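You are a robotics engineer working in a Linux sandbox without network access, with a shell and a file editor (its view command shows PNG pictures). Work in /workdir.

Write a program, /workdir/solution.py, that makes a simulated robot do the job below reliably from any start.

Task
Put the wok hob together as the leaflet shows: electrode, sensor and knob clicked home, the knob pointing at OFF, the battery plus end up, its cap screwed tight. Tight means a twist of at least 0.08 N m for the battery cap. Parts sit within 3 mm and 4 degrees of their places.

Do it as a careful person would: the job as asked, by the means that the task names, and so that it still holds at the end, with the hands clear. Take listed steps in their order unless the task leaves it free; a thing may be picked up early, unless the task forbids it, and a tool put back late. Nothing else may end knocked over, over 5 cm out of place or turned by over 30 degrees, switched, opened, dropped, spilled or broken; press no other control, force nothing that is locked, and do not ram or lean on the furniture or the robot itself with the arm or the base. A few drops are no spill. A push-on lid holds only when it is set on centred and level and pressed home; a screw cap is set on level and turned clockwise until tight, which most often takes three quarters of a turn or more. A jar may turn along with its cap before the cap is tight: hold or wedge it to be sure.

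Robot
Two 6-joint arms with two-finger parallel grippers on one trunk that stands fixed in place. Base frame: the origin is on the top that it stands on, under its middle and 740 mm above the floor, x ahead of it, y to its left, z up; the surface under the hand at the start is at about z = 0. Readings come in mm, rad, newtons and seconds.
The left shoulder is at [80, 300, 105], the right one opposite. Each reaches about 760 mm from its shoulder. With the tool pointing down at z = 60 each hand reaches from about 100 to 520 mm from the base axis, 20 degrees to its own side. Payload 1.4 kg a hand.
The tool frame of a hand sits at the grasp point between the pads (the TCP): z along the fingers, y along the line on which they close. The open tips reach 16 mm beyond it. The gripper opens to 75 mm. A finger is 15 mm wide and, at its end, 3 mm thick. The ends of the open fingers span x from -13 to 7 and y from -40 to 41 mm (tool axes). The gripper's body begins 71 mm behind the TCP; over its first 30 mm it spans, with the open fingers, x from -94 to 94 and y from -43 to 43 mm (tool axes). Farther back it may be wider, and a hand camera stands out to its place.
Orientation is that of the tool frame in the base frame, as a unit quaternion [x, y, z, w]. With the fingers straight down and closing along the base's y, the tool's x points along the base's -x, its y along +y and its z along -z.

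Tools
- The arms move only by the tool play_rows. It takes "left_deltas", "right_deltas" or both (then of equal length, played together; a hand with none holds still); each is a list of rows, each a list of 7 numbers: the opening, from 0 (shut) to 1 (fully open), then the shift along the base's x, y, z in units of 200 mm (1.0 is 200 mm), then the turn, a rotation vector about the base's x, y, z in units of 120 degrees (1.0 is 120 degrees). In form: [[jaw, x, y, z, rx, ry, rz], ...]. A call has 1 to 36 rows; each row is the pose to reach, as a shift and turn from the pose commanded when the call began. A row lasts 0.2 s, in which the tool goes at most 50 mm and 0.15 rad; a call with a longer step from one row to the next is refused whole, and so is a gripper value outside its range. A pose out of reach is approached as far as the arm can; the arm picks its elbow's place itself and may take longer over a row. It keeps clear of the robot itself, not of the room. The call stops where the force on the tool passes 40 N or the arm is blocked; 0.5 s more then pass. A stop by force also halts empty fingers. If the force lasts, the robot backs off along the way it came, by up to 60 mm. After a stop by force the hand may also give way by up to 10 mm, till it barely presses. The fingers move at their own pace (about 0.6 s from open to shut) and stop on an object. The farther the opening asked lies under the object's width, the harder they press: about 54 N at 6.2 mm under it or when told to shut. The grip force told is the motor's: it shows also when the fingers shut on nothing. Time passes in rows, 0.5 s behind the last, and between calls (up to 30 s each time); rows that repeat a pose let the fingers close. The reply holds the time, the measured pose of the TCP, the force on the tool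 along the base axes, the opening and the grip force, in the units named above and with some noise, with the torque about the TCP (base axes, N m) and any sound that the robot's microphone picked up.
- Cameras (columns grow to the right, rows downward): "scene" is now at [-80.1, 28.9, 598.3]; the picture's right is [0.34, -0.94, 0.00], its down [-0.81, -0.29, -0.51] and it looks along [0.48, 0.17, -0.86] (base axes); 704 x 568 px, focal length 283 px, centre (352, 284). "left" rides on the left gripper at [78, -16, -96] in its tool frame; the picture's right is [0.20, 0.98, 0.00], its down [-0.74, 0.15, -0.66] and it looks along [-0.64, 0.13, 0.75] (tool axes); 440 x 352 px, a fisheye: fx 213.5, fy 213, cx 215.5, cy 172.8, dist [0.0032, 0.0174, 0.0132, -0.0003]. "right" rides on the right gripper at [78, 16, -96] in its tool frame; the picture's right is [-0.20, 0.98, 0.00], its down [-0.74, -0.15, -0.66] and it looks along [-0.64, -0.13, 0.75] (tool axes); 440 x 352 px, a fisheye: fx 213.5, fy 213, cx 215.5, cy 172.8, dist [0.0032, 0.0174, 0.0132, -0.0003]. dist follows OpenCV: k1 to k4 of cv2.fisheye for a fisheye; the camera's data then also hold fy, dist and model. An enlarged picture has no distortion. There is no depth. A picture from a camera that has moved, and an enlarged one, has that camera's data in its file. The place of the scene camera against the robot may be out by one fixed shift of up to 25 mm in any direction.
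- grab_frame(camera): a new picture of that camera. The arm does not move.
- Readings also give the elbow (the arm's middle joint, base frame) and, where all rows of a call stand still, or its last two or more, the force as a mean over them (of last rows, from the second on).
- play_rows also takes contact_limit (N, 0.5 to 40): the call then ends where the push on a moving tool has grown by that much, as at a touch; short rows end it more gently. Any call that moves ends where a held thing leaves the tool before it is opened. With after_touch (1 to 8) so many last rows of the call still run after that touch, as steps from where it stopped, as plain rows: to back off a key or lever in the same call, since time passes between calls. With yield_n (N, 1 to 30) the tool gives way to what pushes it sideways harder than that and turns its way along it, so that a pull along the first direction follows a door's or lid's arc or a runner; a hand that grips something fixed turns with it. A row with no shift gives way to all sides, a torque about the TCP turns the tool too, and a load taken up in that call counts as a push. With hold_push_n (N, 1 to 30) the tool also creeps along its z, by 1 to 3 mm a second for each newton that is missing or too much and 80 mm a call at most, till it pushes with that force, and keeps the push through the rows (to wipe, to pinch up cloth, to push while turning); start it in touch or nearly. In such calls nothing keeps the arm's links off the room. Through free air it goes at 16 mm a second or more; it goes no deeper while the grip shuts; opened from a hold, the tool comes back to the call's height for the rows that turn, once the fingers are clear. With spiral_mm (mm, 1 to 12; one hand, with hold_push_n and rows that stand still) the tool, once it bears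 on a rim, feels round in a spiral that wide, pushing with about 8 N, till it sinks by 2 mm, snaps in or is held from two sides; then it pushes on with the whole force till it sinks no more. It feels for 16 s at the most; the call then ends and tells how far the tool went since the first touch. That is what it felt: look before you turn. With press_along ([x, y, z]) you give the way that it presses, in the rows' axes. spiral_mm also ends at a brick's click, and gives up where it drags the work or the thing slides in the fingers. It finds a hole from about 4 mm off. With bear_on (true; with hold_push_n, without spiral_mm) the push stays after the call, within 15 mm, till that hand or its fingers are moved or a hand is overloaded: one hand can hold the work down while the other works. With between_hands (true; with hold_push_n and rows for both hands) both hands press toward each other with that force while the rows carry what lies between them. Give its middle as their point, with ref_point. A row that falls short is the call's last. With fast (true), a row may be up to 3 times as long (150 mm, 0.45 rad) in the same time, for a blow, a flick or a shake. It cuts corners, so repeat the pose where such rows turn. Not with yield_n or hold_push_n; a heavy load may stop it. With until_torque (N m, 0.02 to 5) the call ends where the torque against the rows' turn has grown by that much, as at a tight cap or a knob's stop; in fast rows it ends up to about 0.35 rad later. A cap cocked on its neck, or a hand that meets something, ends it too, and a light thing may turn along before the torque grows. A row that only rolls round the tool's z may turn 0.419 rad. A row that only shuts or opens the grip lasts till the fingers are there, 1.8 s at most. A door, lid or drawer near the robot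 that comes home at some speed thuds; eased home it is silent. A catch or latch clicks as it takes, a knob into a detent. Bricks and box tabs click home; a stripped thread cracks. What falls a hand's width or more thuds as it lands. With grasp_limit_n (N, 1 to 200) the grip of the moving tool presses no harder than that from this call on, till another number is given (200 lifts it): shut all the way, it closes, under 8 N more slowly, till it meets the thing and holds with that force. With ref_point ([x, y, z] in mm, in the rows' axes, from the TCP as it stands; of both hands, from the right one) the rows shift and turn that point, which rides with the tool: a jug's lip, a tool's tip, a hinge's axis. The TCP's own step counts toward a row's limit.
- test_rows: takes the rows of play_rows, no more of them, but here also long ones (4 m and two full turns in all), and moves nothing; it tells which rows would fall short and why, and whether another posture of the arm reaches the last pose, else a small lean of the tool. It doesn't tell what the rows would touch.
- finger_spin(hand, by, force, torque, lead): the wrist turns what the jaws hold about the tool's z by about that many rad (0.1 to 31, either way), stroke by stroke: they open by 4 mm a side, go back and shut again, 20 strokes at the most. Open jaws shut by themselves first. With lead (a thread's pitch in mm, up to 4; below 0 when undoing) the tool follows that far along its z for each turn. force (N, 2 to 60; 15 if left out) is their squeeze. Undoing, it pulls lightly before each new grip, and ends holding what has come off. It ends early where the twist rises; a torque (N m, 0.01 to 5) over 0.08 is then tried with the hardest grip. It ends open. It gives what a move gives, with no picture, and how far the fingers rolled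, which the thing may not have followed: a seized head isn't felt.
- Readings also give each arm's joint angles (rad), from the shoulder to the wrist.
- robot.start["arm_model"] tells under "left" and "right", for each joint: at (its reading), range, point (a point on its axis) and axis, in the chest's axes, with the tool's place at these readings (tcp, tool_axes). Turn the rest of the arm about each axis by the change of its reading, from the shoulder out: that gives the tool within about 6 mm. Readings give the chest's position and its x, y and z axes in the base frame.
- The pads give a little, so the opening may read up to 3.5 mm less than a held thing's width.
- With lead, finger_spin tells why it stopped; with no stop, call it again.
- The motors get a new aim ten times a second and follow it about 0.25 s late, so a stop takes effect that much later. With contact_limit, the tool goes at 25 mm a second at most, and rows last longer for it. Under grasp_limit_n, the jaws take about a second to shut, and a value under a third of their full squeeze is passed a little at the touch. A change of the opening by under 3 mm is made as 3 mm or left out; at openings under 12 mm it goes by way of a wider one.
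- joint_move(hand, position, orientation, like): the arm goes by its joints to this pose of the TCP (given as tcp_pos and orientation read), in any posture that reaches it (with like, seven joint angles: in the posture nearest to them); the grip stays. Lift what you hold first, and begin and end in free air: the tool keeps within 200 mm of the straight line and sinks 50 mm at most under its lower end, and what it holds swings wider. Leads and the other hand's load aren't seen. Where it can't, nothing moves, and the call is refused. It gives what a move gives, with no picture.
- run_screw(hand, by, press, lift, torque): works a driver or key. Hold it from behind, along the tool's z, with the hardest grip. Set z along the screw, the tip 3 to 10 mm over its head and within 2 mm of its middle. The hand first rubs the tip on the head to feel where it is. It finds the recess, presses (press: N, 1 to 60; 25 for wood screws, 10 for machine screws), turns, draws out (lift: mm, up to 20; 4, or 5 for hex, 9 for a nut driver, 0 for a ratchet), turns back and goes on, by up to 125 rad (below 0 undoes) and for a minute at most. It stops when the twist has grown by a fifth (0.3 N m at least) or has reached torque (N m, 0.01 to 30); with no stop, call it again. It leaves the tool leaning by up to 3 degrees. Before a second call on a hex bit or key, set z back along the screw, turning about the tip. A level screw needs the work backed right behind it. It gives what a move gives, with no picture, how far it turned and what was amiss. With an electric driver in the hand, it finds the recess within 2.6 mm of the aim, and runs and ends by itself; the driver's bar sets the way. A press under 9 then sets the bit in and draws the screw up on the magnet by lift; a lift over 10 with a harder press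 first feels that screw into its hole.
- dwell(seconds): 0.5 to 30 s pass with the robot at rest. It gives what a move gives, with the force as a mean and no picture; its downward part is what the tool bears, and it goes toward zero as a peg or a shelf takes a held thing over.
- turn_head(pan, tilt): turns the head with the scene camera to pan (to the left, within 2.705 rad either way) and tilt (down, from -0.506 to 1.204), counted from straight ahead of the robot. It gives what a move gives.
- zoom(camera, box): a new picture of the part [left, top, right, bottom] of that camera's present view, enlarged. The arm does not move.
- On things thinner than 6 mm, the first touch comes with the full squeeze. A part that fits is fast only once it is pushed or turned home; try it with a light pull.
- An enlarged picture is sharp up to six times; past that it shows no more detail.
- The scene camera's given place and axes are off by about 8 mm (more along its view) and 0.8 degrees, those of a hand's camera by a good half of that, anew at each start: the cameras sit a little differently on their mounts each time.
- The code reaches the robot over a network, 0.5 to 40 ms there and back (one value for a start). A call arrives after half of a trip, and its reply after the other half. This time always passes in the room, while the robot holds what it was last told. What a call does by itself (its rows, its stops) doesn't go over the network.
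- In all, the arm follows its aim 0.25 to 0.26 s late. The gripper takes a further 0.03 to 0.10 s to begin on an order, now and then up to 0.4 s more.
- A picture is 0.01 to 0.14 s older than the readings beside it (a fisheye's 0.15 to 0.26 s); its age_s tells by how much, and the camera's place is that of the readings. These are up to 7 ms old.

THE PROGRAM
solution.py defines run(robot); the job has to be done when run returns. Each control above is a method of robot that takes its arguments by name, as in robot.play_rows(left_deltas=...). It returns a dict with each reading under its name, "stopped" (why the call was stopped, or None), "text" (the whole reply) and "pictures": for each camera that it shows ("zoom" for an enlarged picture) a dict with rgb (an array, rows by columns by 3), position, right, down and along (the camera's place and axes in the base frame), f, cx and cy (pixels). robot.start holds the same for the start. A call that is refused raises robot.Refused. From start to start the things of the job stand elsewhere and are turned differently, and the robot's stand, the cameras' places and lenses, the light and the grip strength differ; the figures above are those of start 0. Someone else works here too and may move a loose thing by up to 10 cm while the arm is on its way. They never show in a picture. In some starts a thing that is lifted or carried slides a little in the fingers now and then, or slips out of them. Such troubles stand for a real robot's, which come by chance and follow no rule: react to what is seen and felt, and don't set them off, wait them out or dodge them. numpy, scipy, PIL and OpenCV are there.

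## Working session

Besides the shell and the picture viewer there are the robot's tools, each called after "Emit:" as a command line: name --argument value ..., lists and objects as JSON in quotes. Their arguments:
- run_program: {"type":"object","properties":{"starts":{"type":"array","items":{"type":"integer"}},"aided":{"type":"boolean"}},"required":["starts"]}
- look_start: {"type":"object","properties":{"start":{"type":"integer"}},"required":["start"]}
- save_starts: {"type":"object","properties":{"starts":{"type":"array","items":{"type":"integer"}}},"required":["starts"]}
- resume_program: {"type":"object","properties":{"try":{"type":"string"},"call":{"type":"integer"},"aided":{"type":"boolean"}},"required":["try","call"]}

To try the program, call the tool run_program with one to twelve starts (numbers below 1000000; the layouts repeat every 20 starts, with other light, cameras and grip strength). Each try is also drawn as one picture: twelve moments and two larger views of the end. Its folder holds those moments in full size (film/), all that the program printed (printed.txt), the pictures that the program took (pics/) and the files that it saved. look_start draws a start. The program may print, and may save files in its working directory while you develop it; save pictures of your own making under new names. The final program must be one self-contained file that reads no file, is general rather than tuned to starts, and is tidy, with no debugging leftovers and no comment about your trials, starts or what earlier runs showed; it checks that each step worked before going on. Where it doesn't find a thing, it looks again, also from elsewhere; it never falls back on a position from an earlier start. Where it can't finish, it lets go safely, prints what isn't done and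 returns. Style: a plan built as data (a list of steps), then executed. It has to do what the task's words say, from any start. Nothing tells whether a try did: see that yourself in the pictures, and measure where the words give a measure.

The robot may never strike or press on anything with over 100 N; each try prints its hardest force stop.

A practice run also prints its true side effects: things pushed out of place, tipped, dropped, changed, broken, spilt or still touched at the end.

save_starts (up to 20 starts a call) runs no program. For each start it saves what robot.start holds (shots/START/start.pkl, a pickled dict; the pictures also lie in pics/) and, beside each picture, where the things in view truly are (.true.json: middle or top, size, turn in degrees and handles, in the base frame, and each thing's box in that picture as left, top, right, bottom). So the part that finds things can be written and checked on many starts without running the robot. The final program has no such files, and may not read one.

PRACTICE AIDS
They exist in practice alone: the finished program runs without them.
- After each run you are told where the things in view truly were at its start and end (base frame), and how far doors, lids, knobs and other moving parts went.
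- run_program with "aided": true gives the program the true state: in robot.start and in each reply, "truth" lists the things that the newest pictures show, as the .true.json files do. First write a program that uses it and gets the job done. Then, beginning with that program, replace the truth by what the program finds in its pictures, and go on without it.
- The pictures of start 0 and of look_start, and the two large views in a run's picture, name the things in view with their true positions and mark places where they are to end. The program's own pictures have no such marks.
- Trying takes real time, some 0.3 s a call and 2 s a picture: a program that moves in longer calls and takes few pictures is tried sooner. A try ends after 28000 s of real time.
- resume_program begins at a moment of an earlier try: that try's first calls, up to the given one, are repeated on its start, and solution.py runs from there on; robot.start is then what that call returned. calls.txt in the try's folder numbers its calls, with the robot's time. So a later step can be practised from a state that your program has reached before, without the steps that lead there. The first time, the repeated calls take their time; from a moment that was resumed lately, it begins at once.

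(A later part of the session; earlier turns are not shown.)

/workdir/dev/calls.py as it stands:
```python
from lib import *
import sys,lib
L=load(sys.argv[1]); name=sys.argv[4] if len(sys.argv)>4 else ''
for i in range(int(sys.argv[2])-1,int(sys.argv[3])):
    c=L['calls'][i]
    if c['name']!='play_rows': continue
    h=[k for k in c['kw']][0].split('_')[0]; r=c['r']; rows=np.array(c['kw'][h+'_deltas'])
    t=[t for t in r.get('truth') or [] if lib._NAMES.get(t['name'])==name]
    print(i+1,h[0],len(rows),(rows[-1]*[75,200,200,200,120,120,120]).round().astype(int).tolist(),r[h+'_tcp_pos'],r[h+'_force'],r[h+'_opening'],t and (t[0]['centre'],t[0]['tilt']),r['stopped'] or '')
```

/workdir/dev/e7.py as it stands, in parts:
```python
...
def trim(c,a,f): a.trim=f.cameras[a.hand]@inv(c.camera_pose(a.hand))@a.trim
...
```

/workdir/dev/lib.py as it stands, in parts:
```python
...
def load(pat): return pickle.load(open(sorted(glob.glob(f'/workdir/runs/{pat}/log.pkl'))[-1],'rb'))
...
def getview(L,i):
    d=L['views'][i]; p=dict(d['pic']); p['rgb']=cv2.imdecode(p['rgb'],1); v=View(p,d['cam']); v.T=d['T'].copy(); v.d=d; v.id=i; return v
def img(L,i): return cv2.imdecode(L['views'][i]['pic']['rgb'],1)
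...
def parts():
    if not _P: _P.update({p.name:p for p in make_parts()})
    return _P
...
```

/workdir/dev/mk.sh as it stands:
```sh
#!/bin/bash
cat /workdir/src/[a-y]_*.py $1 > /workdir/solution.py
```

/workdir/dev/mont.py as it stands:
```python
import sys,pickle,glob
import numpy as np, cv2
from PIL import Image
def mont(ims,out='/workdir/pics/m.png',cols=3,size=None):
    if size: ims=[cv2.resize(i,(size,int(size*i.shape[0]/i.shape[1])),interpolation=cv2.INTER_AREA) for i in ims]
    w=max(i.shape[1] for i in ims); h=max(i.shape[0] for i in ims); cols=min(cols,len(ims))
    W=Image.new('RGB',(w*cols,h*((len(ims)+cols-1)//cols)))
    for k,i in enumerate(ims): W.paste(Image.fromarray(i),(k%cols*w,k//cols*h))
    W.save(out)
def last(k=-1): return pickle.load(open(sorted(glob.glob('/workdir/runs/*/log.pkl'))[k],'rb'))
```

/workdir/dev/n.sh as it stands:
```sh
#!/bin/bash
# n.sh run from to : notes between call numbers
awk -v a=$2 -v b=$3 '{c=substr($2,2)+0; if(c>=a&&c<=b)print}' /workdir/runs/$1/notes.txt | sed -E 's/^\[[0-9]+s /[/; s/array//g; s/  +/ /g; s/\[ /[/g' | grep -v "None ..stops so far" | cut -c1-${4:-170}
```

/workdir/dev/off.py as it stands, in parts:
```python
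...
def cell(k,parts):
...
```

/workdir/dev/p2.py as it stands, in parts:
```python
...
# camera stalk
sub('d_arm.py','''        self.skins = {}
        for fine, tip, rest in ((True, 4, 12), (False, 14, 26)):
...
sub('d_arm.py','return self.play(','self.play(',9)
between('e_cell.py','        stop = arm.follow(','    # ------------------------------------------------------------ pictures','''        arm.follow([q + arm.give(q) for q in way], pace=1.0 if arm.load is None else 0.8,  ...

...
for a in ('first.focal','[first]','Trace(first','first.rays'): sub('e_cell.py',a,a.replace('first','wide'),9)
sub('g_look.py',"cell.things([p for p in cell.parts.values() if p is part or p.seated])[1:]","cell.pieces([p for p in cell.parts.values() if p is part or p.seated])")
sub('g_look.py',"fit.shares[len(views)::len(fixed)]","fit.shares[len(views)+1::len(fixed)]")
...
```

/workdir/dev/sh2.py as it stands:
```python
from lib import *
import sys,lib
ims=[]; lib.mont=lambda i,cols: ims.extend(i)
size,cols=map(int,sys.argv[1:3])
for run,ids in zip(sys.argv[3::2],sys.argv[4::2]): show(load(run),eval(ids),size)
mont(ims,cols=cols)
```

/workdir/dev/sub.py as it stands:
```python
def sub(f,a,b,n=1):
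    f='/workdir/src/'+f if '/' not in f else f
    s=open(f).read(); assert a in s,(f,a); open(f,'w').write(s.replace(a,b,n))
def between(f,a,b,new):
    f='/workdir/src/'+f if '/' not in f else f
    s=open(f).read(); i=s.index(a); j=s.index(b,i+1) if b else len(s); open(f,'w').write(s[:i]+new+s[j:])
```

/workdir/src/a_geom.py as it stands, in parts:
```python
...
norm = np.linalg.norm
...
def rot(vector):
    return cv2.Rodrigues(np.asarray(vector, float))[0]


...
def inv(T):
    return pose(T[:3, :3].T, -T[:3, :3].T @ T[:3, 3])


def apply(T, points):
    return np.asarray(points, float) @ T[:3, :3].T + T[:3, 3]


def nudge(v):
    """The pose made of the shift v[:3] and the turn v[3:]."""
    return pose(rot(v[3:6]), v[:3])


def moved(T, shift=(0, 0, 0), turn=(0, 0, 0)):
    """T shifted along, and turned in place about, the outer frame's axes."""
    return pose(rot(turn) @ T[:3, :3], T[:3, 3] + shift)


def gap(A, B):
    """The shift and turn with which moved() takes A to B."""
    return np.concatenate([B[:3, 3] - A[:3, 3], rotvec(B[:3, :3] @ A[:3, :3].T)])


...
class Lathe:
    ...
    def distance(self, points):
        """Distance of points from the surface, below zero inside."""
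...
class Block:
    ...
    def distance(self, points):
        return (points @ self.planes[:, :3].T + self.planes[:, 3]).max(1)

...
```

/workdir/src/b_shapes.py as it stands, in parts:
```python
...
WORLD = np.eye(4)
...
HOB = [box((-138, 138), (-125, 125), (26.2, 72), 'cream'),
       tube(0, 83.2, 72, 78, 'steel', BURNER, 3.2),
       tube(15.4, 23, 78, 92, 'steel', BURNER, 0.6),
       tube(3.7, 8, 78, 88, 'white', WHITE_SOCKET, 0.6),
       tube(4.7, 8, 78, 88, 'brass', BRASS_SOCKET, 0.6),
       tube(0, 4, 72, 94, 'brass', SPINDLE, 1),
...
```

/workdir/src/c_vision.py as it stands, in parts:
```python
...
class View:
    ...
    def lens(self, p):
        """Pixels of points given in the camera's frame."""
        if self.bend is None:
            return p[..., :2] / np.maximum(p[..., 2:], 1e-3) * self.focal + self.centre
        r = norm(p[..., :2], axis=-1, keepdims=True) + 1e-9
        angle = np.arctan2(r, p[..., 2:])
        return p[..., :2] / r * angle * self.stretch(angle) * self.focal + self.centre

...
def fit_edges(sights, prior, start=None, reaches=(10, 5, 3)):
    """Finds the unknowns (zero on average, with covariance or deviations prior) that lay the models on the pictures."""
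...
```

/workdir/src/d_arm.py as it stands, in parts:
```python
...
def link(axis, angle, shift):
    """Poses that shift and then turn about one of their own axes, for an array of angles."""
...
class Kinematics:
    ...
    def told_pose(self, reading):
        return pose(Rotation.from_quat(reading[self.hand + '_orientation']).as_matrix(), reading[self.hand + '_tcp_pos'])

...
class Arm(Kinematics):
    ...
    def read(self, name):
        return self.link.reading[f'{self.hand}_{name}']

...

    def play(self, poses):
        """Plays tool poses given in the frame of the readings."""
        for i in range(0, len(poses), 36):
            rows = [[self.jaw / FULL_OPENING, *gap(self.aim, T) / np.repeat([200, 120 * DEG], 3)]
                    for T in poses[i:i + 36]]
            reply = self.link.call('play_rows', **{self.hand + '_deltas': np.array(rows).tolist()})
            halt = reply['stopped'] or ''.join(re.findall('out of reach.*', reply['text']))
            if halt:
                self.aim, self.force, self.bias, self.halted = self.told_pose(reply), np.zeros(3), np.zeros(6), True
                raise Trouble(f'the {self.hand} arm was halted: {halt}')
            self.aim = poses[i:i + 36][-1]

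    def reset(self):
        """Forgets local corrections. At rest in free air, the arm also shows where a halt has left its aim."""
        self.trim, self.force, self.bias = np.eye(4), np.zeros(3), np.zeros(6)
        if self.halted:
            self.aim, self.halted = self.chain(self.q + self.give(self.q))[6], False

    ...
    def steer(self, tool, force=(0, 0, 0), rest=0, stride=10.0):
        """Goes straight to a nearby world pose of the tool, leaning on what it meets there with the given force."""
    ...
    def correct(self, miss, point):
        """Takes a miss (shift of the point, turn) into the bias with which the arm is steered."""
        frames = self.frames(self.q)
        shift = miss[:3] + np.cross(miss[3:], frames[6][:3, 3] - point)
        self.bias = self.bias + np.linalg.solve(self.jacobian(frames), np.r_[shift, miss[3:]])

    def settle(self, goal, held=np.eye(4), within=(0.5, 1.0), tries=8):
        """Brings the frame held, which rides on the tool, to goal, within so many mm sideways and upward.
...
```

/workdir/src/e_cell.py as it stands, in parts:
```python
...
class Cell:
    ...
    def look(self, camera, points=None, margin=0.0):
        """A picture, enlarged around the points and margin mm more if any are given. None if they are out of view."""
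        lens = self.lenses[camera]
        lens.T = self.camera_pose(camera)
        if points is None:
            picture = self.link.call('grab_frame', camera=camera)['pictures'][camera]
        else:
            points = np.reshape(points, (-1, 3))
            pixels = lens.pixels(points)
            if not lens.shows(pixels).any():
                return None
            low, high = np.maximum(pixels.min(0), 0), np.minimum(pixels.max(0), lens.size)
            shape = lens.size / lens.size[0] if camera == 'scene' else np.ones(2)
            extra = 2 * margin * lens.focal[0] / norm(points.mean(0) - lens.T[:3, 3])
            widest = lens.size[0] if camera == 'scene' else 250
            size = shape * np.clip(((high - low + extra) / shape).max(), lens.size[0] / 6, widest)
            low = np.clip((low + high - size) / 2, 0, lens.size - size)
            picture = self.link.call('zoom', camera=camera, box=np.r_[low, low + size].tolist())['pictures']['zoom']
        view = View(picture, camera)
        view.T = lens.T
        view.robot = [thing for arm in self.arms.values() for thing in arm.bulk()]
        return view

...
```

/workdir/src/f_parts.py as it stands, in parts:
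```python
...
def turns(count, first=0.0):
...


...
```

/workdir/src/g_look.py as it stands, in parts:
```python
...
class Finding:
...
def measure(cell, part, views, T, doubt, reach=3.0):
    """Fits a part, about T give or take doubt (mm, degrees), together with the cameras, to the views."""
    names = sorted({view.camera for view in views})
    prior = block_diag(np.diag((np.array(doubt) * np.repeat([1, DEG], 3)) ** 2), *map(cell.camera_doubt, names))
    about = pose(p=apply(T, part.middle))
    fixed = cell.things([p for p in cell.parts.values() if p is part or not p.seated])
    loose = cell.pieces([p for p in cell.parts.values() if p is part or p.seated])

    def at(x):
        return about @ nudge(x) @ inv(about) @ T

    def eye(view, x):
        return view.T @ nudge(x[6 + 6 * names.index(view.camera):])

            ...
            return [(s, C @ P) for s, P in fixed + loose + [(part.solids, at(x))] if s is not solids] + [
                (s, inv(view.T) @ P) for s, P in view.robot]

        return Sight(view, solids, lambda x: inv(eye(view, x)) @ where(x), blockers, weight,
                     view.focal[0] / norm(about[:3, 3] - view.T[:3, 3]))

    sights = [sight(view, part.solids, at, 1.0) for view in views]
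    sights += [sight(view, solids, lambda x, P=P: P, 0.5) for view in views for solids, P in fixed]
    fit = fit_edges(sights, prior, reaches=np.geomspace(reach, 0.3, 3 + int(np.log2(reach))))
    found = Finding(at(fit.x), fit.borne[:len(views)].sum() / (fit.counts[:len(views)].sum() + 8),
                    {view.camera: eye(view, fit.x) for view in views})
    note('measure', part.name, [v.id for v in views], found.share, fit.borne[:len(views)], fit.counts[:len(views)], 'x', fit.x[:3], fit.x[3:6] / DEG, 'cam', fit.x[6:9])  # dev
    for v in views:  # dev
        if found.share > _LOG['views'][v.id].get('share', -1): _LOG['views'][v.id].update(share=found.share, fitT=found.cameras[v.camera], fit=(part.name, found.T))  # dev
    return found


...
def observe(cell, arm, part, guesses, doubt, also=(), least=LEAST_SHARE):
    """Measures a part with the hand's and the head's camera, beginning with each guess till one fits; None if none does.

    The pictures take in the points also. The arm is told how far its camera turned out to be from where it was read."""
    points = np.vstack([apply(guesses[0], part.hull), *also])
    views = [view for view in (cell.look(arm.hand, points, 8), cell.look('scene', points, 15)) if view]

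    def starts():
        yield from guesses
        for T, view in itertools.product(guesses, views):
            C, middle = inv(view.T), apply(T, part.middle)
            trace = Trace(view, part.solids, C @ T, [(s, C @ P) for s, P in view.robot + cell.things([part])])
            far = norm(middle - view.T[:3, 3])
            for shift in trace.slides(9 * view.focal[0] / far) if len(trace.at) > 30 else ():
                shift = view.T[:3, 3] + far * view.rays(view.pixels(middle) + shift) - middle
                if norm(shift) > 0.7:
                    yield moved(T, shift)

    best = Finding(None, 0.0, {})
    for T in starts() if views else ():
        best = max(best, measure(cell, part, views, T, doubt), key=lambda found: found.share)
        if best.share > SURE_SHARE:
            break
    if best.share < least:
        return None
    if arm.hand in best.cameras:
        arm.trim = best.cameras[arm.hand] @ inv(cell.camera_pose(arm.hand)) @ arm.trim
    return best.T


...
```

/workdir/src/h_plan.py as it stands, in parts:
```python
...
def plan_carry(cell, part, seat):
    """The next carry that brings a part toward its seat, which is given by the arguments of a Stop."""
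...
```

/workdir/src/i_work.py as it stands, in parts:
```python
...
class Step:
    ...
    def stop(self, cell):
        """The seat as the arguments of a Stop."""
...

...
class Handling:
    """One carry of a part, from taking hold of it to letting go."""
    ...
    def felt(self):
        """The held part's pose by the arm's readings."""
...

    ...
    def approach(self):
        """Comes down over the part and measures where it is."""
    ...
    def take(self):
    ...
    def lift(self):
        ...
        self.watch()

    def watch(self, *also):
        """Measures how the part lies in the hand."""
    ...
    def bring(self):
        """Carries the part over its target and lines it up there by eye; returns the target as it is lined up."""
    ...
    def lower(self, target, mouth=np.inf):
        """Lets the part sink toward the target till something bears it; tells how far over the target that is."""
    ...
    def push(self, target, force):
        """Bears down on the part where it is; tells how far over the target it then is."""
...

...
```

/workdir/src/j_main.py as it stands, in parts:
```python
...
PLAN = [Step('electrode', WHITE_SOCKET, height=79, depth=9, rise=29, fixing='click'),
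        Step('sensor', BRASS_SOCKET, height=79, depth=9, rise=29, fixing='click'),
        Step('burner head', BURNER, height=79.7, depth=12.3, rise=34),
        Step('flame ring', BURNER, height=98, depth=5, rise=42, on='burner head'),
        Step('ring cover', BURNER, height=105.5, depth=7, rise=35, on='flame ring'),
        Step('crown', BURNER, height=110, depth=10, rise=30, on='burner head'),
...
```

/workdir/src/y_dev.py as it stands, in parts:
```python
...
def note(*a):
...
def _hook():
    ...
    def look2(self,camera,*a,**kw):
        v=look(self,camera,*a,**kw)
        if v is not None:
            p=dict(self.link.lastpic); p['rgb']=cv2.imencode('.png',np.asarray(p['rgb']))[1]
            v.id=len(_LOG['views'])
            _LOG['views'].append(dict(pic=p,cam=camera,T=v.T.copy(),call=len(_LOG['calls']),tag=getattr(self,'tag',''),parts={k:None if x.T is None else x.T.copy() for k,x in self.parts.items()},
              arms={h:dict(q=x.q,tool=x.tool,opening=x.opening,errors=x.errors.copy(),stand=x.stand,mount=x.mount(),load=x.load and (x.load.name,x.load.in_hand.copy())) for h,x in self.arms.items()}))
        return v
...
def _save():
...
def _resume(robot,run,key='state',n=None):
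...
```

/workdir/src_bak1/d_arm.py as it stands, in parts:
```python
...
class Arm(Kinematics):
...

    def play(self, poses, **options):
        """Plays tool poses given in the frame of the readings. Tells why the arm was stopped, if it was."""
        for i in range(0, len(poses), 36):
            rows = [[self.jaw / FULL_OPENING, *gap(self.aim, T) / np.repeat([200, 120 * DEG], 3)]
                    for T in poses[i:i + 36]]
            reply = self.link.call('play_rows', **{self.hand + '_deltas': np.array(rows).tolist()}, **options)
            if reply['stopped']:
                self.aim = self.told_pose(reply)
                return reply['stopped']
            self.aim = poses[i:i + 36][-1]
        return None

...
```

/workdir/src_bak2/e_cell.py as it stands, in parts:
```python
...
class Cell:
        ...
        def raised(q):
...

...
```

```bash
cd /workdir/dev; ./n.sh 018_start10 88 232 170 | grep -v " h [0-9-]\| F 4\|settle" | head -40; echo; ./n.sh 018_start1 935 975 170 | grep -v "settle\| h [0-9-]"; python calls.py 018_start1 954 962 'wok stand'; echo; ./n.sh 018_start5 1045 1075 170 | grep -v "settle\| h [0-9-]\|measure"; python calls.py 018_start5 1050 1056 'wok stand'
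```

```text
[c96 v57] measure electrode [55, 56] 0.79 [76. 45.] [90.8 53.8] x [0.26 -0.05 -0.3 ] [-0.07 -0.06 0. ] cam [-0.25 0.01 0.4 ]
[c96 v57] true (([-9., 44., 109.]), 80.0, 0, [91.0, 126.0]) [-9.12 43.78 108.77] 0.26
[c102 v59] measure electrode [57, 58] 0.81 [82. 43.] [93.4 53.2] x [-0.73 0.61 1.3 ] [0.1 -0.13 0. ] cam [0.72 0.37 -0.56]
[c102 v59] true (([-10., 45., 109.]), 80.0, 0, [92.0, 127.0]) [-11.49 44.56 110.42] 0.52
[c106 v61] measure electrode [59, 60] 0.79 [75. 44.] [91.6 51. ] x [-0.49 0. 0.77] [-0.01 -0.04 0. ] cam [0.46 0.04 -0.81]
[c106 v61] true (([-10., 44., 108.]), 80.0, 0, [91.0, 126.0]) [-11.5 44.21 110.06] 0.43
[c124 v61] F 3 [0.63 -0.74 10.77 -0.37 -0.05 -0.39] [1.0, 0.8, 3.8] [0.04, -0.02, -0.01]
[c126 v63] measure electrode [61, 62] 0.76 [74. 47.] [98. 53.4] x [-1.46 -0.27 1.53] [-0. -0.15 0. ] cam [1.64 -0.26 -0.96]
[c126 v63] true (([-9., 43., 106.]), 80.0, 0, [88.0, 123.0]) [-11.64 43.16 108.8 ] 0.42
[c126 v63] STALL [-0.78 -1.01 12.3 ]
[c145 v63] F 3 [1.79 -0.35 12.37 -0.2 -0.47 -0.06] [0.9, 0.4, 3.3] [-0.01, 0.01, -0.01]
[c147 v65] measure electrode [63, 64] 0.81 [81. 44.] [96. 51.] x [0.46 -0.22 -1.04] [0.12 0.32 0. ] cam [-0.57 -0.24 0.21]
[c147 v65] true (([-7., 44., 106.]), 80.0, 0, [88.0, 123.0]) [-8.69 43.55 107.82] 0.17
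[c147 v65] STALL [2.15 -0.53 11.32]
[c171 v65] F 3 [0.81 -0.52 11.54 -0.28 -0.08 0.06] [1.7, 0.5, 2.7] [0.0, 0.02, -0.02]
[c173 v67] measure electrode [65, 66] 0.79 [79. 46.] [98. 51.6] x [-1.57 -0.01 2.02] [0.1 -0.08 0. ] cam [1.73 -0.22 -1.02]
[c173 v67] true (([-8., 44., 106.]), 80.0, 0, [88.0, 123.0]) [-11.58 43.6 110.05] 0.25
[c173 v67] STALL [-0.73 -0.51 13.55]
[c197 v67] F 3 [0.79 -0.45 12.7 -0.23 -0.06 -0.01] [1.4, 0.4, 4.5] [-0.06, -0.03, -0.04]
[c199 v69] measure electrode [67, 68] 0.78 [80. 45.] [98.8 52.6] x [-1.62 -0.69 1.93] [-0.05 0.05 0. ] cam [1.84 -0.55 -1.56]
[c199 v69] true (([-7., 44., 106.]), 80.0, 1, [88.0, 123.0]) [-11.65 42.99 111.13] 0.28
[c199 v69] STALL [-0.85 -1.15 14.64]
[c232 v71] measure electrode [69, 70] 0.93 [141. 0.] [144. 0.] x [0.25 -0.23 0.27] [0.37 0.75 0.02] cam [0.3 -0.54 -0.24]
[c232 v71] PUT electrode [250.54 -77.35 90.26 0. ] (([-91., -193., 18.]), -116.0, 90, [11.0, 25.0])
[c232 v71] TROUBLE the electrode does not go into its seat
[c232 v71] STATE

[c935 v250] measure wok stand [248, 249] 0.89 [280. 456.] [308.4 506.6] x [0.66 0.19 0.02] [0.06 -0.07 -0.02] cam [-0.69 -0.2 -0.92]
[c935 v250] true (([48., 255., 49.]), -90.0, 0, [12.0, 86.0]) [48.43 255.01 49.03]
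[c946 v250] grip 6.80 59.80 [-0.6, -0.7, 0.0]
[c949 v252] measure wok stand [250, 251] 0.87 [266. 426.] [294.8 492.2] x [0.06 -0.19 -0.32] [-0.06 -0.16 0.1 ] cam [0.32 -0.35 0.29]
[c949 v252] true (([46., 255., 76.]), -90.0, 1, [37.0, 115.0]) [45.97 254.88 76.1 ] 0.71
[c950 v252] > play_rows stopped in row 3 (left hand): the held thing left the tool; the commanded pose is now the measured one ['stopped in row 3 (left hand): the held th
[c958 v254] measure wok stand [252, 253] 0.18 [77. 69.] [293.4 505.4] x [0.51 0.15 0.33] [0.01 -0.41 -0.23] cam [-0.24 -0.15 0.21]
[c958 v254] measure wok stand [252, 253] 0.21 [88. 86.] [307. 503.2] x [0.39 -0.93 -0.15] [-0.01 0.15 -0.66] cam [0.41 -0.1 -0.08]
[c958 v254] measure wok stand [252, 253] 0.19 [73. 78.] [316.6 486.6] x [0.4 0.13 0.02] [-0.54 0.01 0.16] cam [1.12 0.55 0.29]
[c958 v254] PUT wok stand False (([50., 259., 49.]), -89.0, 0, [12.0, 86.0])
[c958 v254] TROUBLE the left arm was halted: stopped in row 3 (left hand): the held thing left the tool; the commanded pose is now the measured one
[c958 v254] STATE
[c959 v255] HOB 0.97 [-0.05 -0.05 0. -0. -0. 0.05]
[c965 v261] found wok stand 0 0.90 [50.1 258.91 48.97] 0.10 true (([50., 259., 49.]), -89.0, 0, [12.0, 86.0])
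[c965 v261] wok stand cost 1.46 [('L', 30, 6.3, 0.7, '')]
[c968 v263] measure wok stand [261, 262] 0.89 [275. 461.] [303.4 511.4] x [0.78 0.26 -0.05] [0.08 -0.08 -0.03] cam [-0.78 -0.41 -0.91]
[c968 v263] true (([50., 259., 49.]), -89.0, 0, [12.0, 86.0]) [50.88 259.18 48.93]
954 l 2 [20, 0, 0, 0, 0, 0, 0] [459.3, 419.5, 185.4] [-1.2, 0.7, -1.3] 20.1 ([422.0, 389.0, 49.0], 0) 
955 l 2 [20, 0, 0, 15, 0, 0, 0] [459.7, 419.0, 201.7] [-5.2, -1.0, -2.9] 20.1 ([422.0, 389.0, 49.0], 0) 
956 l 2 [20, -1, 1, 19, 0, 0, 0] [458.9, 419.0, 219.6] [-6.6, -1.1, -4.9] 20.1 ([422.0, 389.0, 49.0], 0) 

[c1045 v272] true (([36., 275., 74.]), 14.0, 1, [35.0, 114.0]) [36.27 275.85 74.41] 1.18
[c1054 v274] PUT wok stand False (([43., 279., 49.]), 13.0, 0, [12.0, 86.0])
[c1054 v274] STATE
[c1055 v275] HOB 0.97 [-0.05 0.05 0. -0. -0. 0.02]
[c1061 v281] found wok stand 0 0.92 [43.22 279.18 48.9 ] 0.08 true (([43., 279., 49.]), 13.0, 0, [12.0, 86.0])
[c1061 v281] wok stand cost 1.61 [('L', 38, 6.3, 0.7, '')]
[c1064 v283] true (([43., 279., 49.]), 13.0, 0, [12.0, 86.0]) [43.95 279.43 49.13]
[c1073 v283] grip 6.70 58.30 [-0.4, 0.1, 0.2]
1050 l 2 [20, 0, 0, 0, 0, 0, 0] [445.1, 440.8, 204.8] [-1.2, 0.2, -1.5] 19.9 ([415.0, 409.0, 49.0], 0) 
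1051 l 2 [20, -1, 1, 15, 0, 0, 0] [444.0, 440.3, 220.8] [-6.8, -1.3, -5.3] 19.9 ([415.0, 409.0, 49.0], 0) 
1052 l 2 [20, -1, 1, 19, 0, 0, 0] [443.0, 441.7, 239.5] [-4.8, -1.0, -4.1] 19.9 ([415.0, 409.0, 49.0], 0) 
```

```bash
cd /workdir/dev; python sh2.py 440 3 018_start10 '55,56,67' 018_start10 '68' 018_start3 '240,241'; python - <<'E'
from lib import *
L=load('018_start10')
for i in (55,56,67,68):
    d=L['views'][i]; print(i,d['fitT'][:3,3]-d['fit'][1][:3,3],d['fitT'][:3,0])
E
```

```text
55 [ 20.78  40.76 149.55] [-0.98 -0.13  0.16]
56 [-439.35  -66.37  500.75] [ 0.15 -0.99  0.01]
67 [ 20.95  41.5  148.5 ] [-0.98 -0.13  0.16]
68 [-436.86  -65.54  498.38] [ 0.15 -0.99  0.01]Traceback (most recent call last):
  File "/workdir/dev/sh2.py", line 5, in <module>
    for run,ids in zip(sys.argv[3::2],sys.argv[4::2]): show(load(run),eval(ids),size)
                                                       ~~~~^^^^^^^^^^^^^^^^^^^^^^^^^^
  File "/workdir/dev/lib.py", line 40, in show
    for i in ids:
             ^^^
TypeError: 'int' object is not iterable
```

View /workdir/pics/m.png

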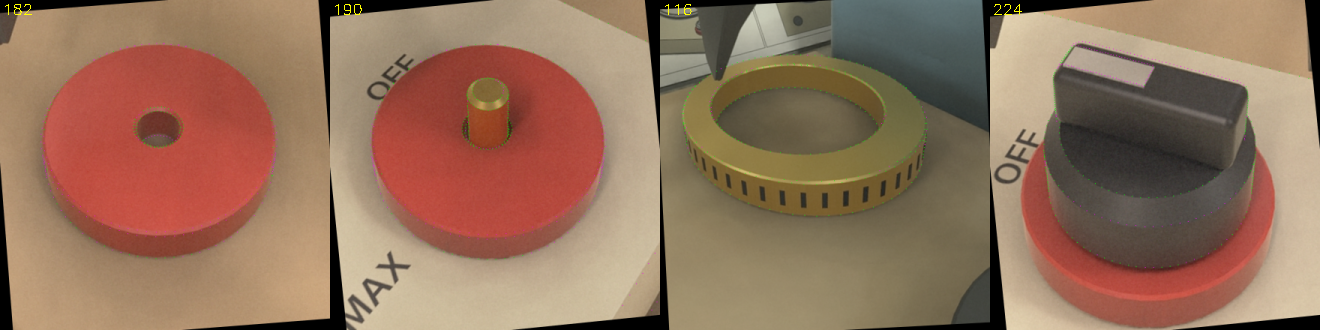

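```bash
cd /workdir/dev; python sh2.py 440 3 018_start10 '55,56,67,68' 018_start3 '240,241'
```

```text
(no output)
```

View /workdir/pics/m.png

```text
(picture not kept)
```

```bash
cd /workdir/dev; python - <<'E'
from sub import *
sub('e_cell.py',"        view.T = lens.T\n","        view.T, view.trim = lens.T, self.arms[camera].trim if camera in self.arms else np.eye(4)\n")
sub('g_look.py',"    names = sorted({view.camera for view in views})\n","    cameras = {view.camera: view for view in views}\n    names = list(cameras)\n")
sub('g_look.py',"        return view.T @ nudge(x[6 + 6","        return inv(view.trim) @ view.T @ nudge(x[6 + 6")
sub('g_look.py',"    fit = fit_edges(sights, prior, reaches=np.geomspace(reach, 0.3, 3 + int(np.log2(reach))))","    start = np.concatenate([np.zeros(6)] + [gap(WORLD, inv(v.T) @ v.trim @ v.T) for v in cameras.values()])\n    fit = fit_edges(sights, prior, start, np.geomspace(reach, 0.3, 3 + int(np.log2(reach))))")
sub('g_look.py',"    views = [view for view in (cell.look(arm.hand, points, 8), cell.look('scene', points, 15)) if view]\n","""    views = [cell.look(arm.hand, points, 8), cell.look('scene', points, 15)]
    if part.reach < 40 and distance([(HOB, cell.hob)], points, 60).min() < 60:
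        views.append(cell.look(arm.hand, points, 200))
    views = [view for view in views if view]
""")
sub('g_look.py',"The pictures take in the points also. The arm is told how far its camera turned out to be from where it was read.","The pictures take in the points also, and the hob where it is near enough to steer by.\n    The arm is told how far its camera turned out to be from where it was read.")
sub('d_arm.py',"    def play(self, poses):","    def play(self, poses, **options):")
sub('d_arm.py',"np.array(rows).tolist()})","np.array(rows).tolist()}, **options)")
sub('./lib.py',"v.T=d['T'].copy();","v.T=d['T'].copy(); v.trim=d.get('trim',np.eye(4));")
sub('y_dev.py',"T=v.T.copy(),","T=v.T.copy(),trim=v.trim.copy(),")
E
grep STATE ../runs/018_start3/notes.txt | tr '\n' ' '; echo; grep STATE ../runs/018_start10/notes.txt | head -3
cat > e12.py <<'E'
def run(robot):
    y=robot.start['time']
    run,n,name=('018_start3',N3,'battery cap') if y>300 else ('018_start10',N10,'electrode')
    c,S=_resume(robot,run,'states',n)
    try:
        step=[s for s in PLAN if s.part==name][0]; part=c.parts[name]
        h=Handling(c,step,plan_carry(c,part,step.stop(c))); arm=h.arm
        h.approach(); h.take(); h.lift(); target=h.bring(); mouth=step.depth
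        for i in range(18):
            off=[0,1.2,2][i//6]*rot(Z*(i//2)*2.4)[:,0]
            arm.settle(moved(target,Z*(mouth+3)),part.in_hand,(.3,1.5)); h.watch(apply(target,part.hull))
            arm.settle(moved(target,off+Z*(mouth+3)),part.in_hand,(.3,1.5))
            t=moved(target,off); z=h.lower(t,mouth); n0=len(_LOG['calls']); z1=None
            if z>mouth-3:
                if i%2:
                    arm.steer(arm.tool)
                    try: arm.play([arm.aim]*2,hold_push_n=5,spiral_mm=4,press_along=[0,0,-1])
                    except Trouble as e: note('TR',e)
                    z1=gap(target,h.felt)[2]; note('AFTER',gap(arm.told_pose(c.link.reading),arm.aim),arm.read('force'),c.link.reading['time'])
                    arm.aim=arm.told_pose(c.link.reading)
                    arm.steer(raised(arm.tool,25),rest=2); note('OFF',gap(arm.told_pose(c.link.reading),arm.aim)); arm.halted=True; arm.reset()
                else:
                    done=False
                    for shift in [0*X]+[r*s[:3,0] for r,k in ((1.3,6),(2.6,10)) for s in turns(k,r)]:
                        for _ in range(4):
                            tt=moved(t,shift); z1=h.push(tt,4); miss=gap(h.felt,tt)*[1,1,0,.3,.3,.3]
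                            if z1<mouth-3 or norm(miss[:2])<.4: break
                            arm.correct(miss,h.felt[:3,3])
                        if z1<mouth-3: break
            note('RESULT',i,'spiral' if i%2 else 'own',off,z,z1,len(_LOG['calls'])-n0,gap(target,h.felt)[:2])
            arm.bias=arm.bias*0
            arm.settle(moved(h.felt,Z*(mouth+5-gap(target,h.felt)[2])),part.in_hand,(2,2))
    finally: _save()
E
```

```text
[119s c66 v46] STATE [224s c133 v63] STATE [268s c166 v74] STATE [376s c236 v91] STATE [457s c306 v108] STATE [532s c374 v125] STATE [592s c425 v138] STATE [653s c472 v151] STATE [723s c535 v166] STATE [798s c598 v181] STATE [816s c623 v188] STATE [902s c678 v201] STATE [912s c684 v206] STATE [1022s c756 v227] STATE [1293s c902 v248] STATE [1568s c1076 v267] STATE [1640s c1142 v284] STATE 
[124s c66 v46] STATE
[406s c232 v71] STATE
[479s c275 v84] STATE
```

```bash
cd /workdir/dev; sed -i 's/N3/756/; s/N10/66/' e12.py; ./mk.sh e12.py; sed -n '756p;66p' ../runs/018_start3/calls.txt | cut -c1-100
```

```text
66 85.5 s zoom
756 684.4 s zoom
```

Emit:
resume_program --try "018_start10" --call 66 --aided true

```text
start 10: the program ran to its end; ended at 620 s after 571 calls; force stops 0; side effects: hob spark is still touched; picture: runs/019_start10/film.png
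truly, at the start (base frame, mm): burner head middle [464.0, -175.0, 32.0], turned -90.0 degrees; flame ring middle [464.0, -308.0, 19.0], turned -90.0 degrees; ring cover middle [321.0, -286.0, 19.0], turned -6.0 degrees; inner flame crown middle [204.0, -127.0, 12.0], turned -180.0 degrees; inner flame cover middle [167.0, -335.0, 8.0], turned -3.0 degrees; wok stand middle [420.0, 285.0, 49.0], turned -90.0 degrees; knob collar middle [280.0, 316.0, 17.0], turned -17.0 degrees; hob battery middle [247.0, -335.0, 37.0], turned -90.0 degrees; spark electrode middle [278.0, -159.0, 18.0], turned -116.0 degrees; flame sensor middle [183.0, -234.0, 7.0], turned -166.0 degrees; hob knob middle [204.0, 187.0, 20.0], turned -88.0 degrees; battery cap middle [252.0, 458.0, 13.0], turned -50.0 degrees; orange t-shirt middle [368.0, -478.0, 36.0], its own corners (two of the hem, then the upper outer ends) [[372.0, -557.0, 5.0], [364.0, -485.0, 5.0], [466.0, -429.0, 5.0], [291.0, -533.0, 5.0]], the middle of its top edge [391.0, -394.0, 9.0], 21% lying open; washing basket middle [377.0, -481.0, 40.0], turned 0.0 degrees; gas rail leaflet middle [641.0, 265.0, 133.0], turned -90.0 degrees; wok hob case middle [372.0, 30.0, 53.0], turned -90.0 degrees
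truly, at the end (base frame, mm): burner head middle [464.0, -175.0, 32.0], turned -90.0 degrees; flame ring middle [464.0, -308.0, 19.0], turned -90.0 degrees; ring cover middle [321.0, -286.0, 19.0], turned -6.0 degrees; inner flame crown middle [203.0, -127.0, 12.0], turned -180.0 degrees; inner flame cover middle [167.0, -335.0, 8.0], turned -3.0 degrees; wok stand middle [422.0, 293.0, 49.0], turned -93.0 degrees; knob collar middle [280.0, 316.0, 17.0], turned -17.0 degrees; hob battery middle [247.0, -335.0, 37.0], turned -90.0 degrees; spark electrode middle [369.0, 69.0, 112.0], turned 82.0 degrees; flame sensor middle [183.0, -234.0, 7.0], turned -166.0 degrees; hob knob middle [204.0, 187.0, 20.0], turned -88.0 degrees; battery cap middle [252.0, 458.0, 13.0], turned -50.0 degrees; wok hob case middle [372.0, 30.0, 53.0], turned -90.0 degrees; wok hob work board middle [372.0, 30.0, 13.0], turned -90.0 degrees; gas rail leaflet middle [641.0, 265.0, 133.0], turned -90.0 degrees; orange t-shirt middle [368.0, -478.0, 36.0], its own corners (two of the hem, then the upper outer ends) [[372.0, -557.0, 5.0], [364.0, -485.0, 5.0], [466.0, -429.0, 5.0], [291.0, -533.0, 5.0]], the middle of its top edge [391.0, -394.0, 9.0], 21% lying open
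```

Emit:
resume_program --try "018_start3" --call 756 --aided true

```text
start 3: the program ran to its end; ended at 1639 s after 923 calls; force stops 0; side effects: hob cell cap is still touched; picture: runs/020_start3/film.png
truly, at the start (base frame, mm): burner head middle [464.0, -75.0, 32.0], turned -90.0 degrees; flame ring middle [464.0, -208.0, 19.0], turned -90.0 degrees; ring cover middle [336.0, -208.0, 19.0], turned -90.0 degrees; inner flame crown middle [338.0, -104.0, 23.0], turned 32.0 degrees; inner flame cover middle [255.0, -58.0, 20.0], turned 57.0 degrees; wok stand middle [422.0, 364.0, 49.0], turned -2.0 degrees; knob collar middle [265.0, 419.0, 17.0], turned 47.0 degrees; hob battery middle [207.0, -232.0, 25.0], turned -142.0 degrees; spark electrode middle [198.0, -96.0, 6.0], turned -170.0 degrees; flame sensor middle [153.0, -180.0, 7.0], turned 142.0 degrees; hob knob middle [285.0, 304.0, 25.0], turned 175.0 degrees; battery cap middle [250.0, 501.0, 25.0], turned -126.0 degrees; orange t-shirt middle [368.0, -378.0, 36.0], its own corners (two of the hem, then the upper outer ends) [[372.0, -457.0, 5.0], [364.0, -385.0, 5.0], [466.0, -329.0, 5.0], [291.0, -433.0, 5.0]], the middle of its top edge [391.0, -294.0, 9.0], 21% lying open; washing basket middle [377.0, -381.0, 40.0], turned 0.0 degrees; wok hob case middle [372.0, 130.0, 53.0], turned -90.0 degrees; wok hob work board middle [372.0, 130.0, 13.0], turned -90.0 degrees
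truly, at the end (base frame, mm): burner head middle [407.0, 130.0, 100.0], turned -77.0 degrees; flame ring middle [408.0, 131.0, 105.0], turned -20.0 degrees; ring cover middle [408.0, 130.0, 113.0], turned -48.0 degrees; inner flame crown middle [408.0, 130.0, 121.0], turned 47.0 degrees; inner flame cover middle [408.0, 130.0, 133.0], turned 97.0 degrees; wok stand middle [422.0, 364.0, 49.0], turned -2.0 degrees; knob collar middle [272.0, 55.0, 77.0], turned -31.0 degrees; spark electrode middle [361.0, 174.0, 97.0], turned -147.0 degrees; flame sensor middle [361.0, 86.0, 98.0], turned -34.0 degrees; hob knob middle [272.0, 55.0, 95.0], turned -89.0 degrees; battery cap middle [274.0, 204.0, 102.0], turned 162.0 degrees; wok hob case middle [372.0, 130.0, 53.0], turned -90.0 degrees; wok hob work board middle [372.0, 130.0, 13.0], turned -90.0 degrees; orange t-shirt middle [368.0, -378.0, 36.0], its own corners (two of the hem, then the upper outer ends) [[372.0, -457.0, 5.0], [364.0, -385.0, 5.0], [466.0, -329.0, 5.0], [291.0, -433.0, 5.0]], the middle of its top edge [391.0, -294.0, 9.0], 21% lying open; washing basket middle [377.0, -381.0, 40.0], turned 0.0 degrees; gas rail leaflet middle [641.0, 365.0, 133.0], turned -90.0 degrees
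```

```bash
cd /workdir/runs; for d in 019* 020*; do grep "RESULT\|AFTER\|OFF\|TR \|   >" $d/notes.txt | sed -E 's/^\[[0-9]+s /[/; s/  +/ /g' | cut -c1-230 | head -48; done
```

```text
[c73 v21] RESULT 0 own [0. 0. 0.] 0.62 None 0 [ 0.09 -0.07]
[c95 v24] RESULT 1 spiral [0. 0. 0.] 0.88 None 0 [-0.23 -0.75]
[c110 v27] RESULT 2 own [-0. 0. 0.] 2.70 None 0 [-0.4 0.17]
[c137 v30] > play_rows stopped in row 2 (left hand): it sank and bears again, or is held from two sides; the commanded pose is now the measured one ['the left tool went since the first touch: [-0.1, -0.4, -7.1]', 'stopped in row 2
[c137 v30] TR the left arm was halted: stopped in row 2 (left hand): it sank and bears again, or is held from two sides; the commanded pose is now the measured one
[c137 v30] AFTER [0. 0. 0. 0. 0. 0.] [-0.2, 0.2, 1.1] 193.00
[c138 v30] OFF [-0.35 -0.63 4.96 -0.01 -0. -0. ]
[c138 v30] RESULT 3 spiral [-0. 0. 0.] 7.88 1.34 3 [ 0.18 -1.66]
[c168 v33] RESULT 4 own [ 0. -0. 0.] 8.60 4.34 5 [0.41 1.79]
[c192 v36] RESULT 5 spiral [ 0. -0. 0.] 2.60 None 0 [ 0.09 -0.1 ]
[c213 v39] RESULT 6 own [0.73 0.95 0. ] 8.16 1.88 1 [0.03 1.12]
[c235 v42] > play_rows stopped in row 2 (left hand): it sank and bears again, or is held from two sides; the commanded pose is now the measured one ['the left tool went since the first touch: [6.9, -3.7, -7.2]', 'stopped in row 2 
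[c235 v42] TR the left arm was halted: stopped in row 2 (left hand): it sank and bears again, or is held from two sides; the commanded pose is now the measured one
[c235 v42] AFTER [0. 0. 0. 0. 0. 0.] [0.0, 0.8, -0.7] 279.30
[c236 v42] OFF [ 1.22 -0.37 4.92 -0.01 -0.01 -0. ]
[c236 v42] RESULT 7 spiral [0.73 0.95 0. ] 8.71 2.03 3 [ 8.54 -4.4 ]
[c289 v45] RESULT 8 own [-1.18 -0.21 0. ] 8.68 4.70 26 [0.68 1.25]
[c313 v48] RESULT 9 spiral [-1.18 -0.21 0. ] 0.55 None 0 [-0.7 -0.66]
[c339 v51] RESULT 10 own [ 1.01 -0.64 0. ] 8.80 1.74 11 [-0.82 0.09]
[c357 v54] > play_rows stopped in row 2 (left hand): it sank and bears again, or is held from two sides; the commanded pose is now the measured one ['the left tool went since the first touch: [-3.9, 2.5, -8.0]', 'stopped in row 2 
[c357 v54] TR the left arm was halted: stopped in row 2 (left hand): it sank and bears again, or is held from two sides; the commanded pose is now the measured one
[c357 v54] AFTER [0. 0. 0. 0. 0. 0.] [-0.7, 0.8, 1.3] 391.90
[c358 v54] OFF [ 0.4 -0.37 5.25 -0.02 -0.01 -0. ]
[c358 v54] RESULT 11 spiral [ 1.01 -0.64 0. ] 8.65 1.47 3 [-0.9 -0.01]
[c395 v57] RESULT 12 own [-0.52 1.93 0. ] 8.65 2.17 16 [-0.07 0.08]
[c420 v60] > play_rows None ['the left tool went since the first touch: [0.3, 1.2, -0.2]']
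[c420 v60] AFTER [-2.35 -1.83 10.61 0.05 0.05 0.06] [-1.4, -6.3, 7.2] 462.80
[c421 v60] OFF [-1.19 0.12 23.21 -0.06 0. 0. ]
[c421 v60] RESULT 13 spiral [-0.52 1.93 0. ] 8.80 -0.90 3 [1.01 3.08]
[c455 v63] RESULT 14 own [-0.92 -1.78 0. ] 9.06 5.65 7 [-0.71 1.1 ]
[c482 v66] > play_rows stopped in row 2 (left hand): it sank and bears again, or is held from two sides; the commanded pose is now the measured one ['the left tool went since the first touch: [-2.6, 3.2, -7.1]', 'stopped in row 2 
[c482 v66] TR the left arm was halted: stopped in row 2 (left hand): it sank and bears again, or is held from two sides; the commanded pose is now the measured one
[c482 v66] AFTER [0. 0. 0. 0. 0. 0.] [-0.1, 1.4, 0.9] 527.40
[c483 v66] OFF [ 0.73 -1.7 4.36 -0.02 -0.01 -0. ]
[c483 v66] RESULT 15 spiral [-0.92 -1.78 0. ] 8.78 3.06 3 [-2.45 -3.28]
[c541 v69] RESULT 16 own [1.88 0.69 0. ] 8.49 5.20 36 [-1.81 -1.45]
[c568 v72] > play_rows stopped in row 2 (left hand): it sank and bears again, or is held from two sides; the commanded pose is now the measured one ['the left tool went since the first touch: [5.4, -3.6, -8.7]', 'stopped in row 2 
[c568 v72] TR the left arm was halted: stopped in row 2 (left hand): it sank and bears again, or is held from two sides; the commanded pose is now the measured one
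[c568 v72] AFTER [0. 0. 0. 0. 0. 0.] [-0.4, 0.2, -0.3] 617.30
[c569 v72] OFF [ 0.28 -0.95 5.95 -0.01 -0. -0. ]
[c569 v72] RESULT 17 spiral [1.88 0.69 0. ] 8.68 0.80 3 [ 8.82 -7.85]
[c67 v16] RESULT 0 own [0. 0. 0.] 2.81 None 0 [ 0.27 -0.15]
[c90 v19] RESULT 1 spiral [0. 0. 0.] 2.79 None 0 [ 0.23 -0.31]
[c129 v22] RESULT 2 own [-0. 0. 0.] 9.31 5.00 16 [-1.39 -0.6 ]
[c158 v25] RESULT 3 spiral [-0. 0. 0.] 2.84 None 0 [0.04 0.01]
[c246 v28] RESULT 4 own [ 0. -0. 0.] 9.22 9.49 67 [-1.07 2.89]
[c272 v31] > play_rows stopped in row 2 (left hand): it sank and bears again, or is held from two sides; the commanded pose is now the measured one ['the left tool went since the first touch: [0.9, 0.6, -7.1]', 'stopped in row 2 (
[c272 v31] TR the left arm was halted: stopped in row 2 (left hand): it sank and bears again, or is held from two sides; the commanded pose is now the measured one
[c272 v31] AFTER [0. 0. 0. 0. 0. 0.] [-1.0, -0.9, -0.9] 933.80
[c273 v31] OFF [ 0. 0.29 3.45 -0. -0. 0. ]
[c273 v31] RESULT 5 spiral [ 0. -0. 0.] 9.57 2.61 3 [0.42 0.7 ]
[c326 v34] RESULT 6 own [0.73 0.95 0. ] 9.54 6.25 31 [-1.28 0.86]
[c350 v37] RESULT 7 spiral [0.73 0.95 0. ] 2.72 None 0 [0.82 1.41]
[c435 v40] RESULT 8 own [-1.18 -0.21 0. ] 9.02 9.55 65 [-4.72 3.58]
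[c460 v43] > play_rows None ['the left tool went since the first touch: [0.4, -0.2, -0.1]']
[c460 v43] AFTER [ 0.19 -0.67 -0.74 -0. 0.01 0.01] [-1.3, 0.7, 5.7] 1125.60
[c461 v43] OFF [ 0.47 2.22 11.51 0. -0.01 -0.01]
[c461 v43] RESULT 9 spiral [-1.18 -0.21 0. ] 9.45 8.88 3 [-1.21 -5.65]
[c547 v46] RESULT 10 own [ 1.01 -0.64 0. ] 16.71 9.85 68 [3.45 0.87]
[c576 v49] > play_rows None ['the left tool went since the first touch: [0.4, -0.2, 0.0]']
[c576 v49] AFTER [-1.5 0.46 -0.89 -0. 0. 0.01] [-1.3, 1.3, 6.4] 1254.70
[c577 v49] OFF [-2.99 0.96 10.67 0. -0. -0. ]
[c577 v49] RESULT 11 spiral [ 1.01 -0.64 0. ] 9.45 9.40 3 [ 3.5 -2.45]
[c665 v52] RESULT 12 own [-0.52 1.93 0. ] 9.31 9.53 65 [-3.16 4.7 ]
[c689 v55] > play_rows None ['the left tool went since the first touch: [0.4, -0.3, 0.0]']
[c689 v55] AFTER [ 0.57 0.3 -0.5 -0. 0. -0. ] [0.5, 0.0, 9.7] 1380.00
[c690 v55] OFF [-1.77 0.68 11.99 0. -0. -0. ]
[c690 v55] RESULT 13 spiral [-0.52 1.93 0. ] 9.45 9.18 3 [2.96 1.67]
[c785 v58] RESULT 14 own [-0.92 -1.78 0. ] 9.45 9.53 68 [-2.94 1.33]
[c808 v61] > play_rows None ['the left tool went since the first touch: [0.5, -0.1, -0.1]']
[c808 v61] AFTER [-1.87 -0.51 -0.95 -0. 0. 0.01] [2.3, -2.4, 10.6] 1511.20
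[c809 v61] OFF [-1.72 2.83 9.27 0.01 0. -0.01]
[c809 v61] RESULT 15 spiral [-0.92 -1.78 0. ] 9.50 9.08 3 [ 0.82 -4.29]
[c895 v64] RESULT 16 own [1.88 0.69 0. ] 9.31 9.97 65 [0.68 4.37]
[c920 v67] > play_rows None ['the left tool went since the first touch: [0.4, -0.2, 0.0]']
[c920 v67] AFTER [-0.88 1.01 0.96 -0. -0. 0.01] [1.6, -0.6, 7.1] 1635.60
[c921 v67] OFF [ 0.12 -0.49 12.11 -0.01 -0.01 -0.01]
[c921 v67] RESULT 17 spiral [1.88 0.69 0. ] 9.11 9.03 3 [ 1.53 -0.46]
```

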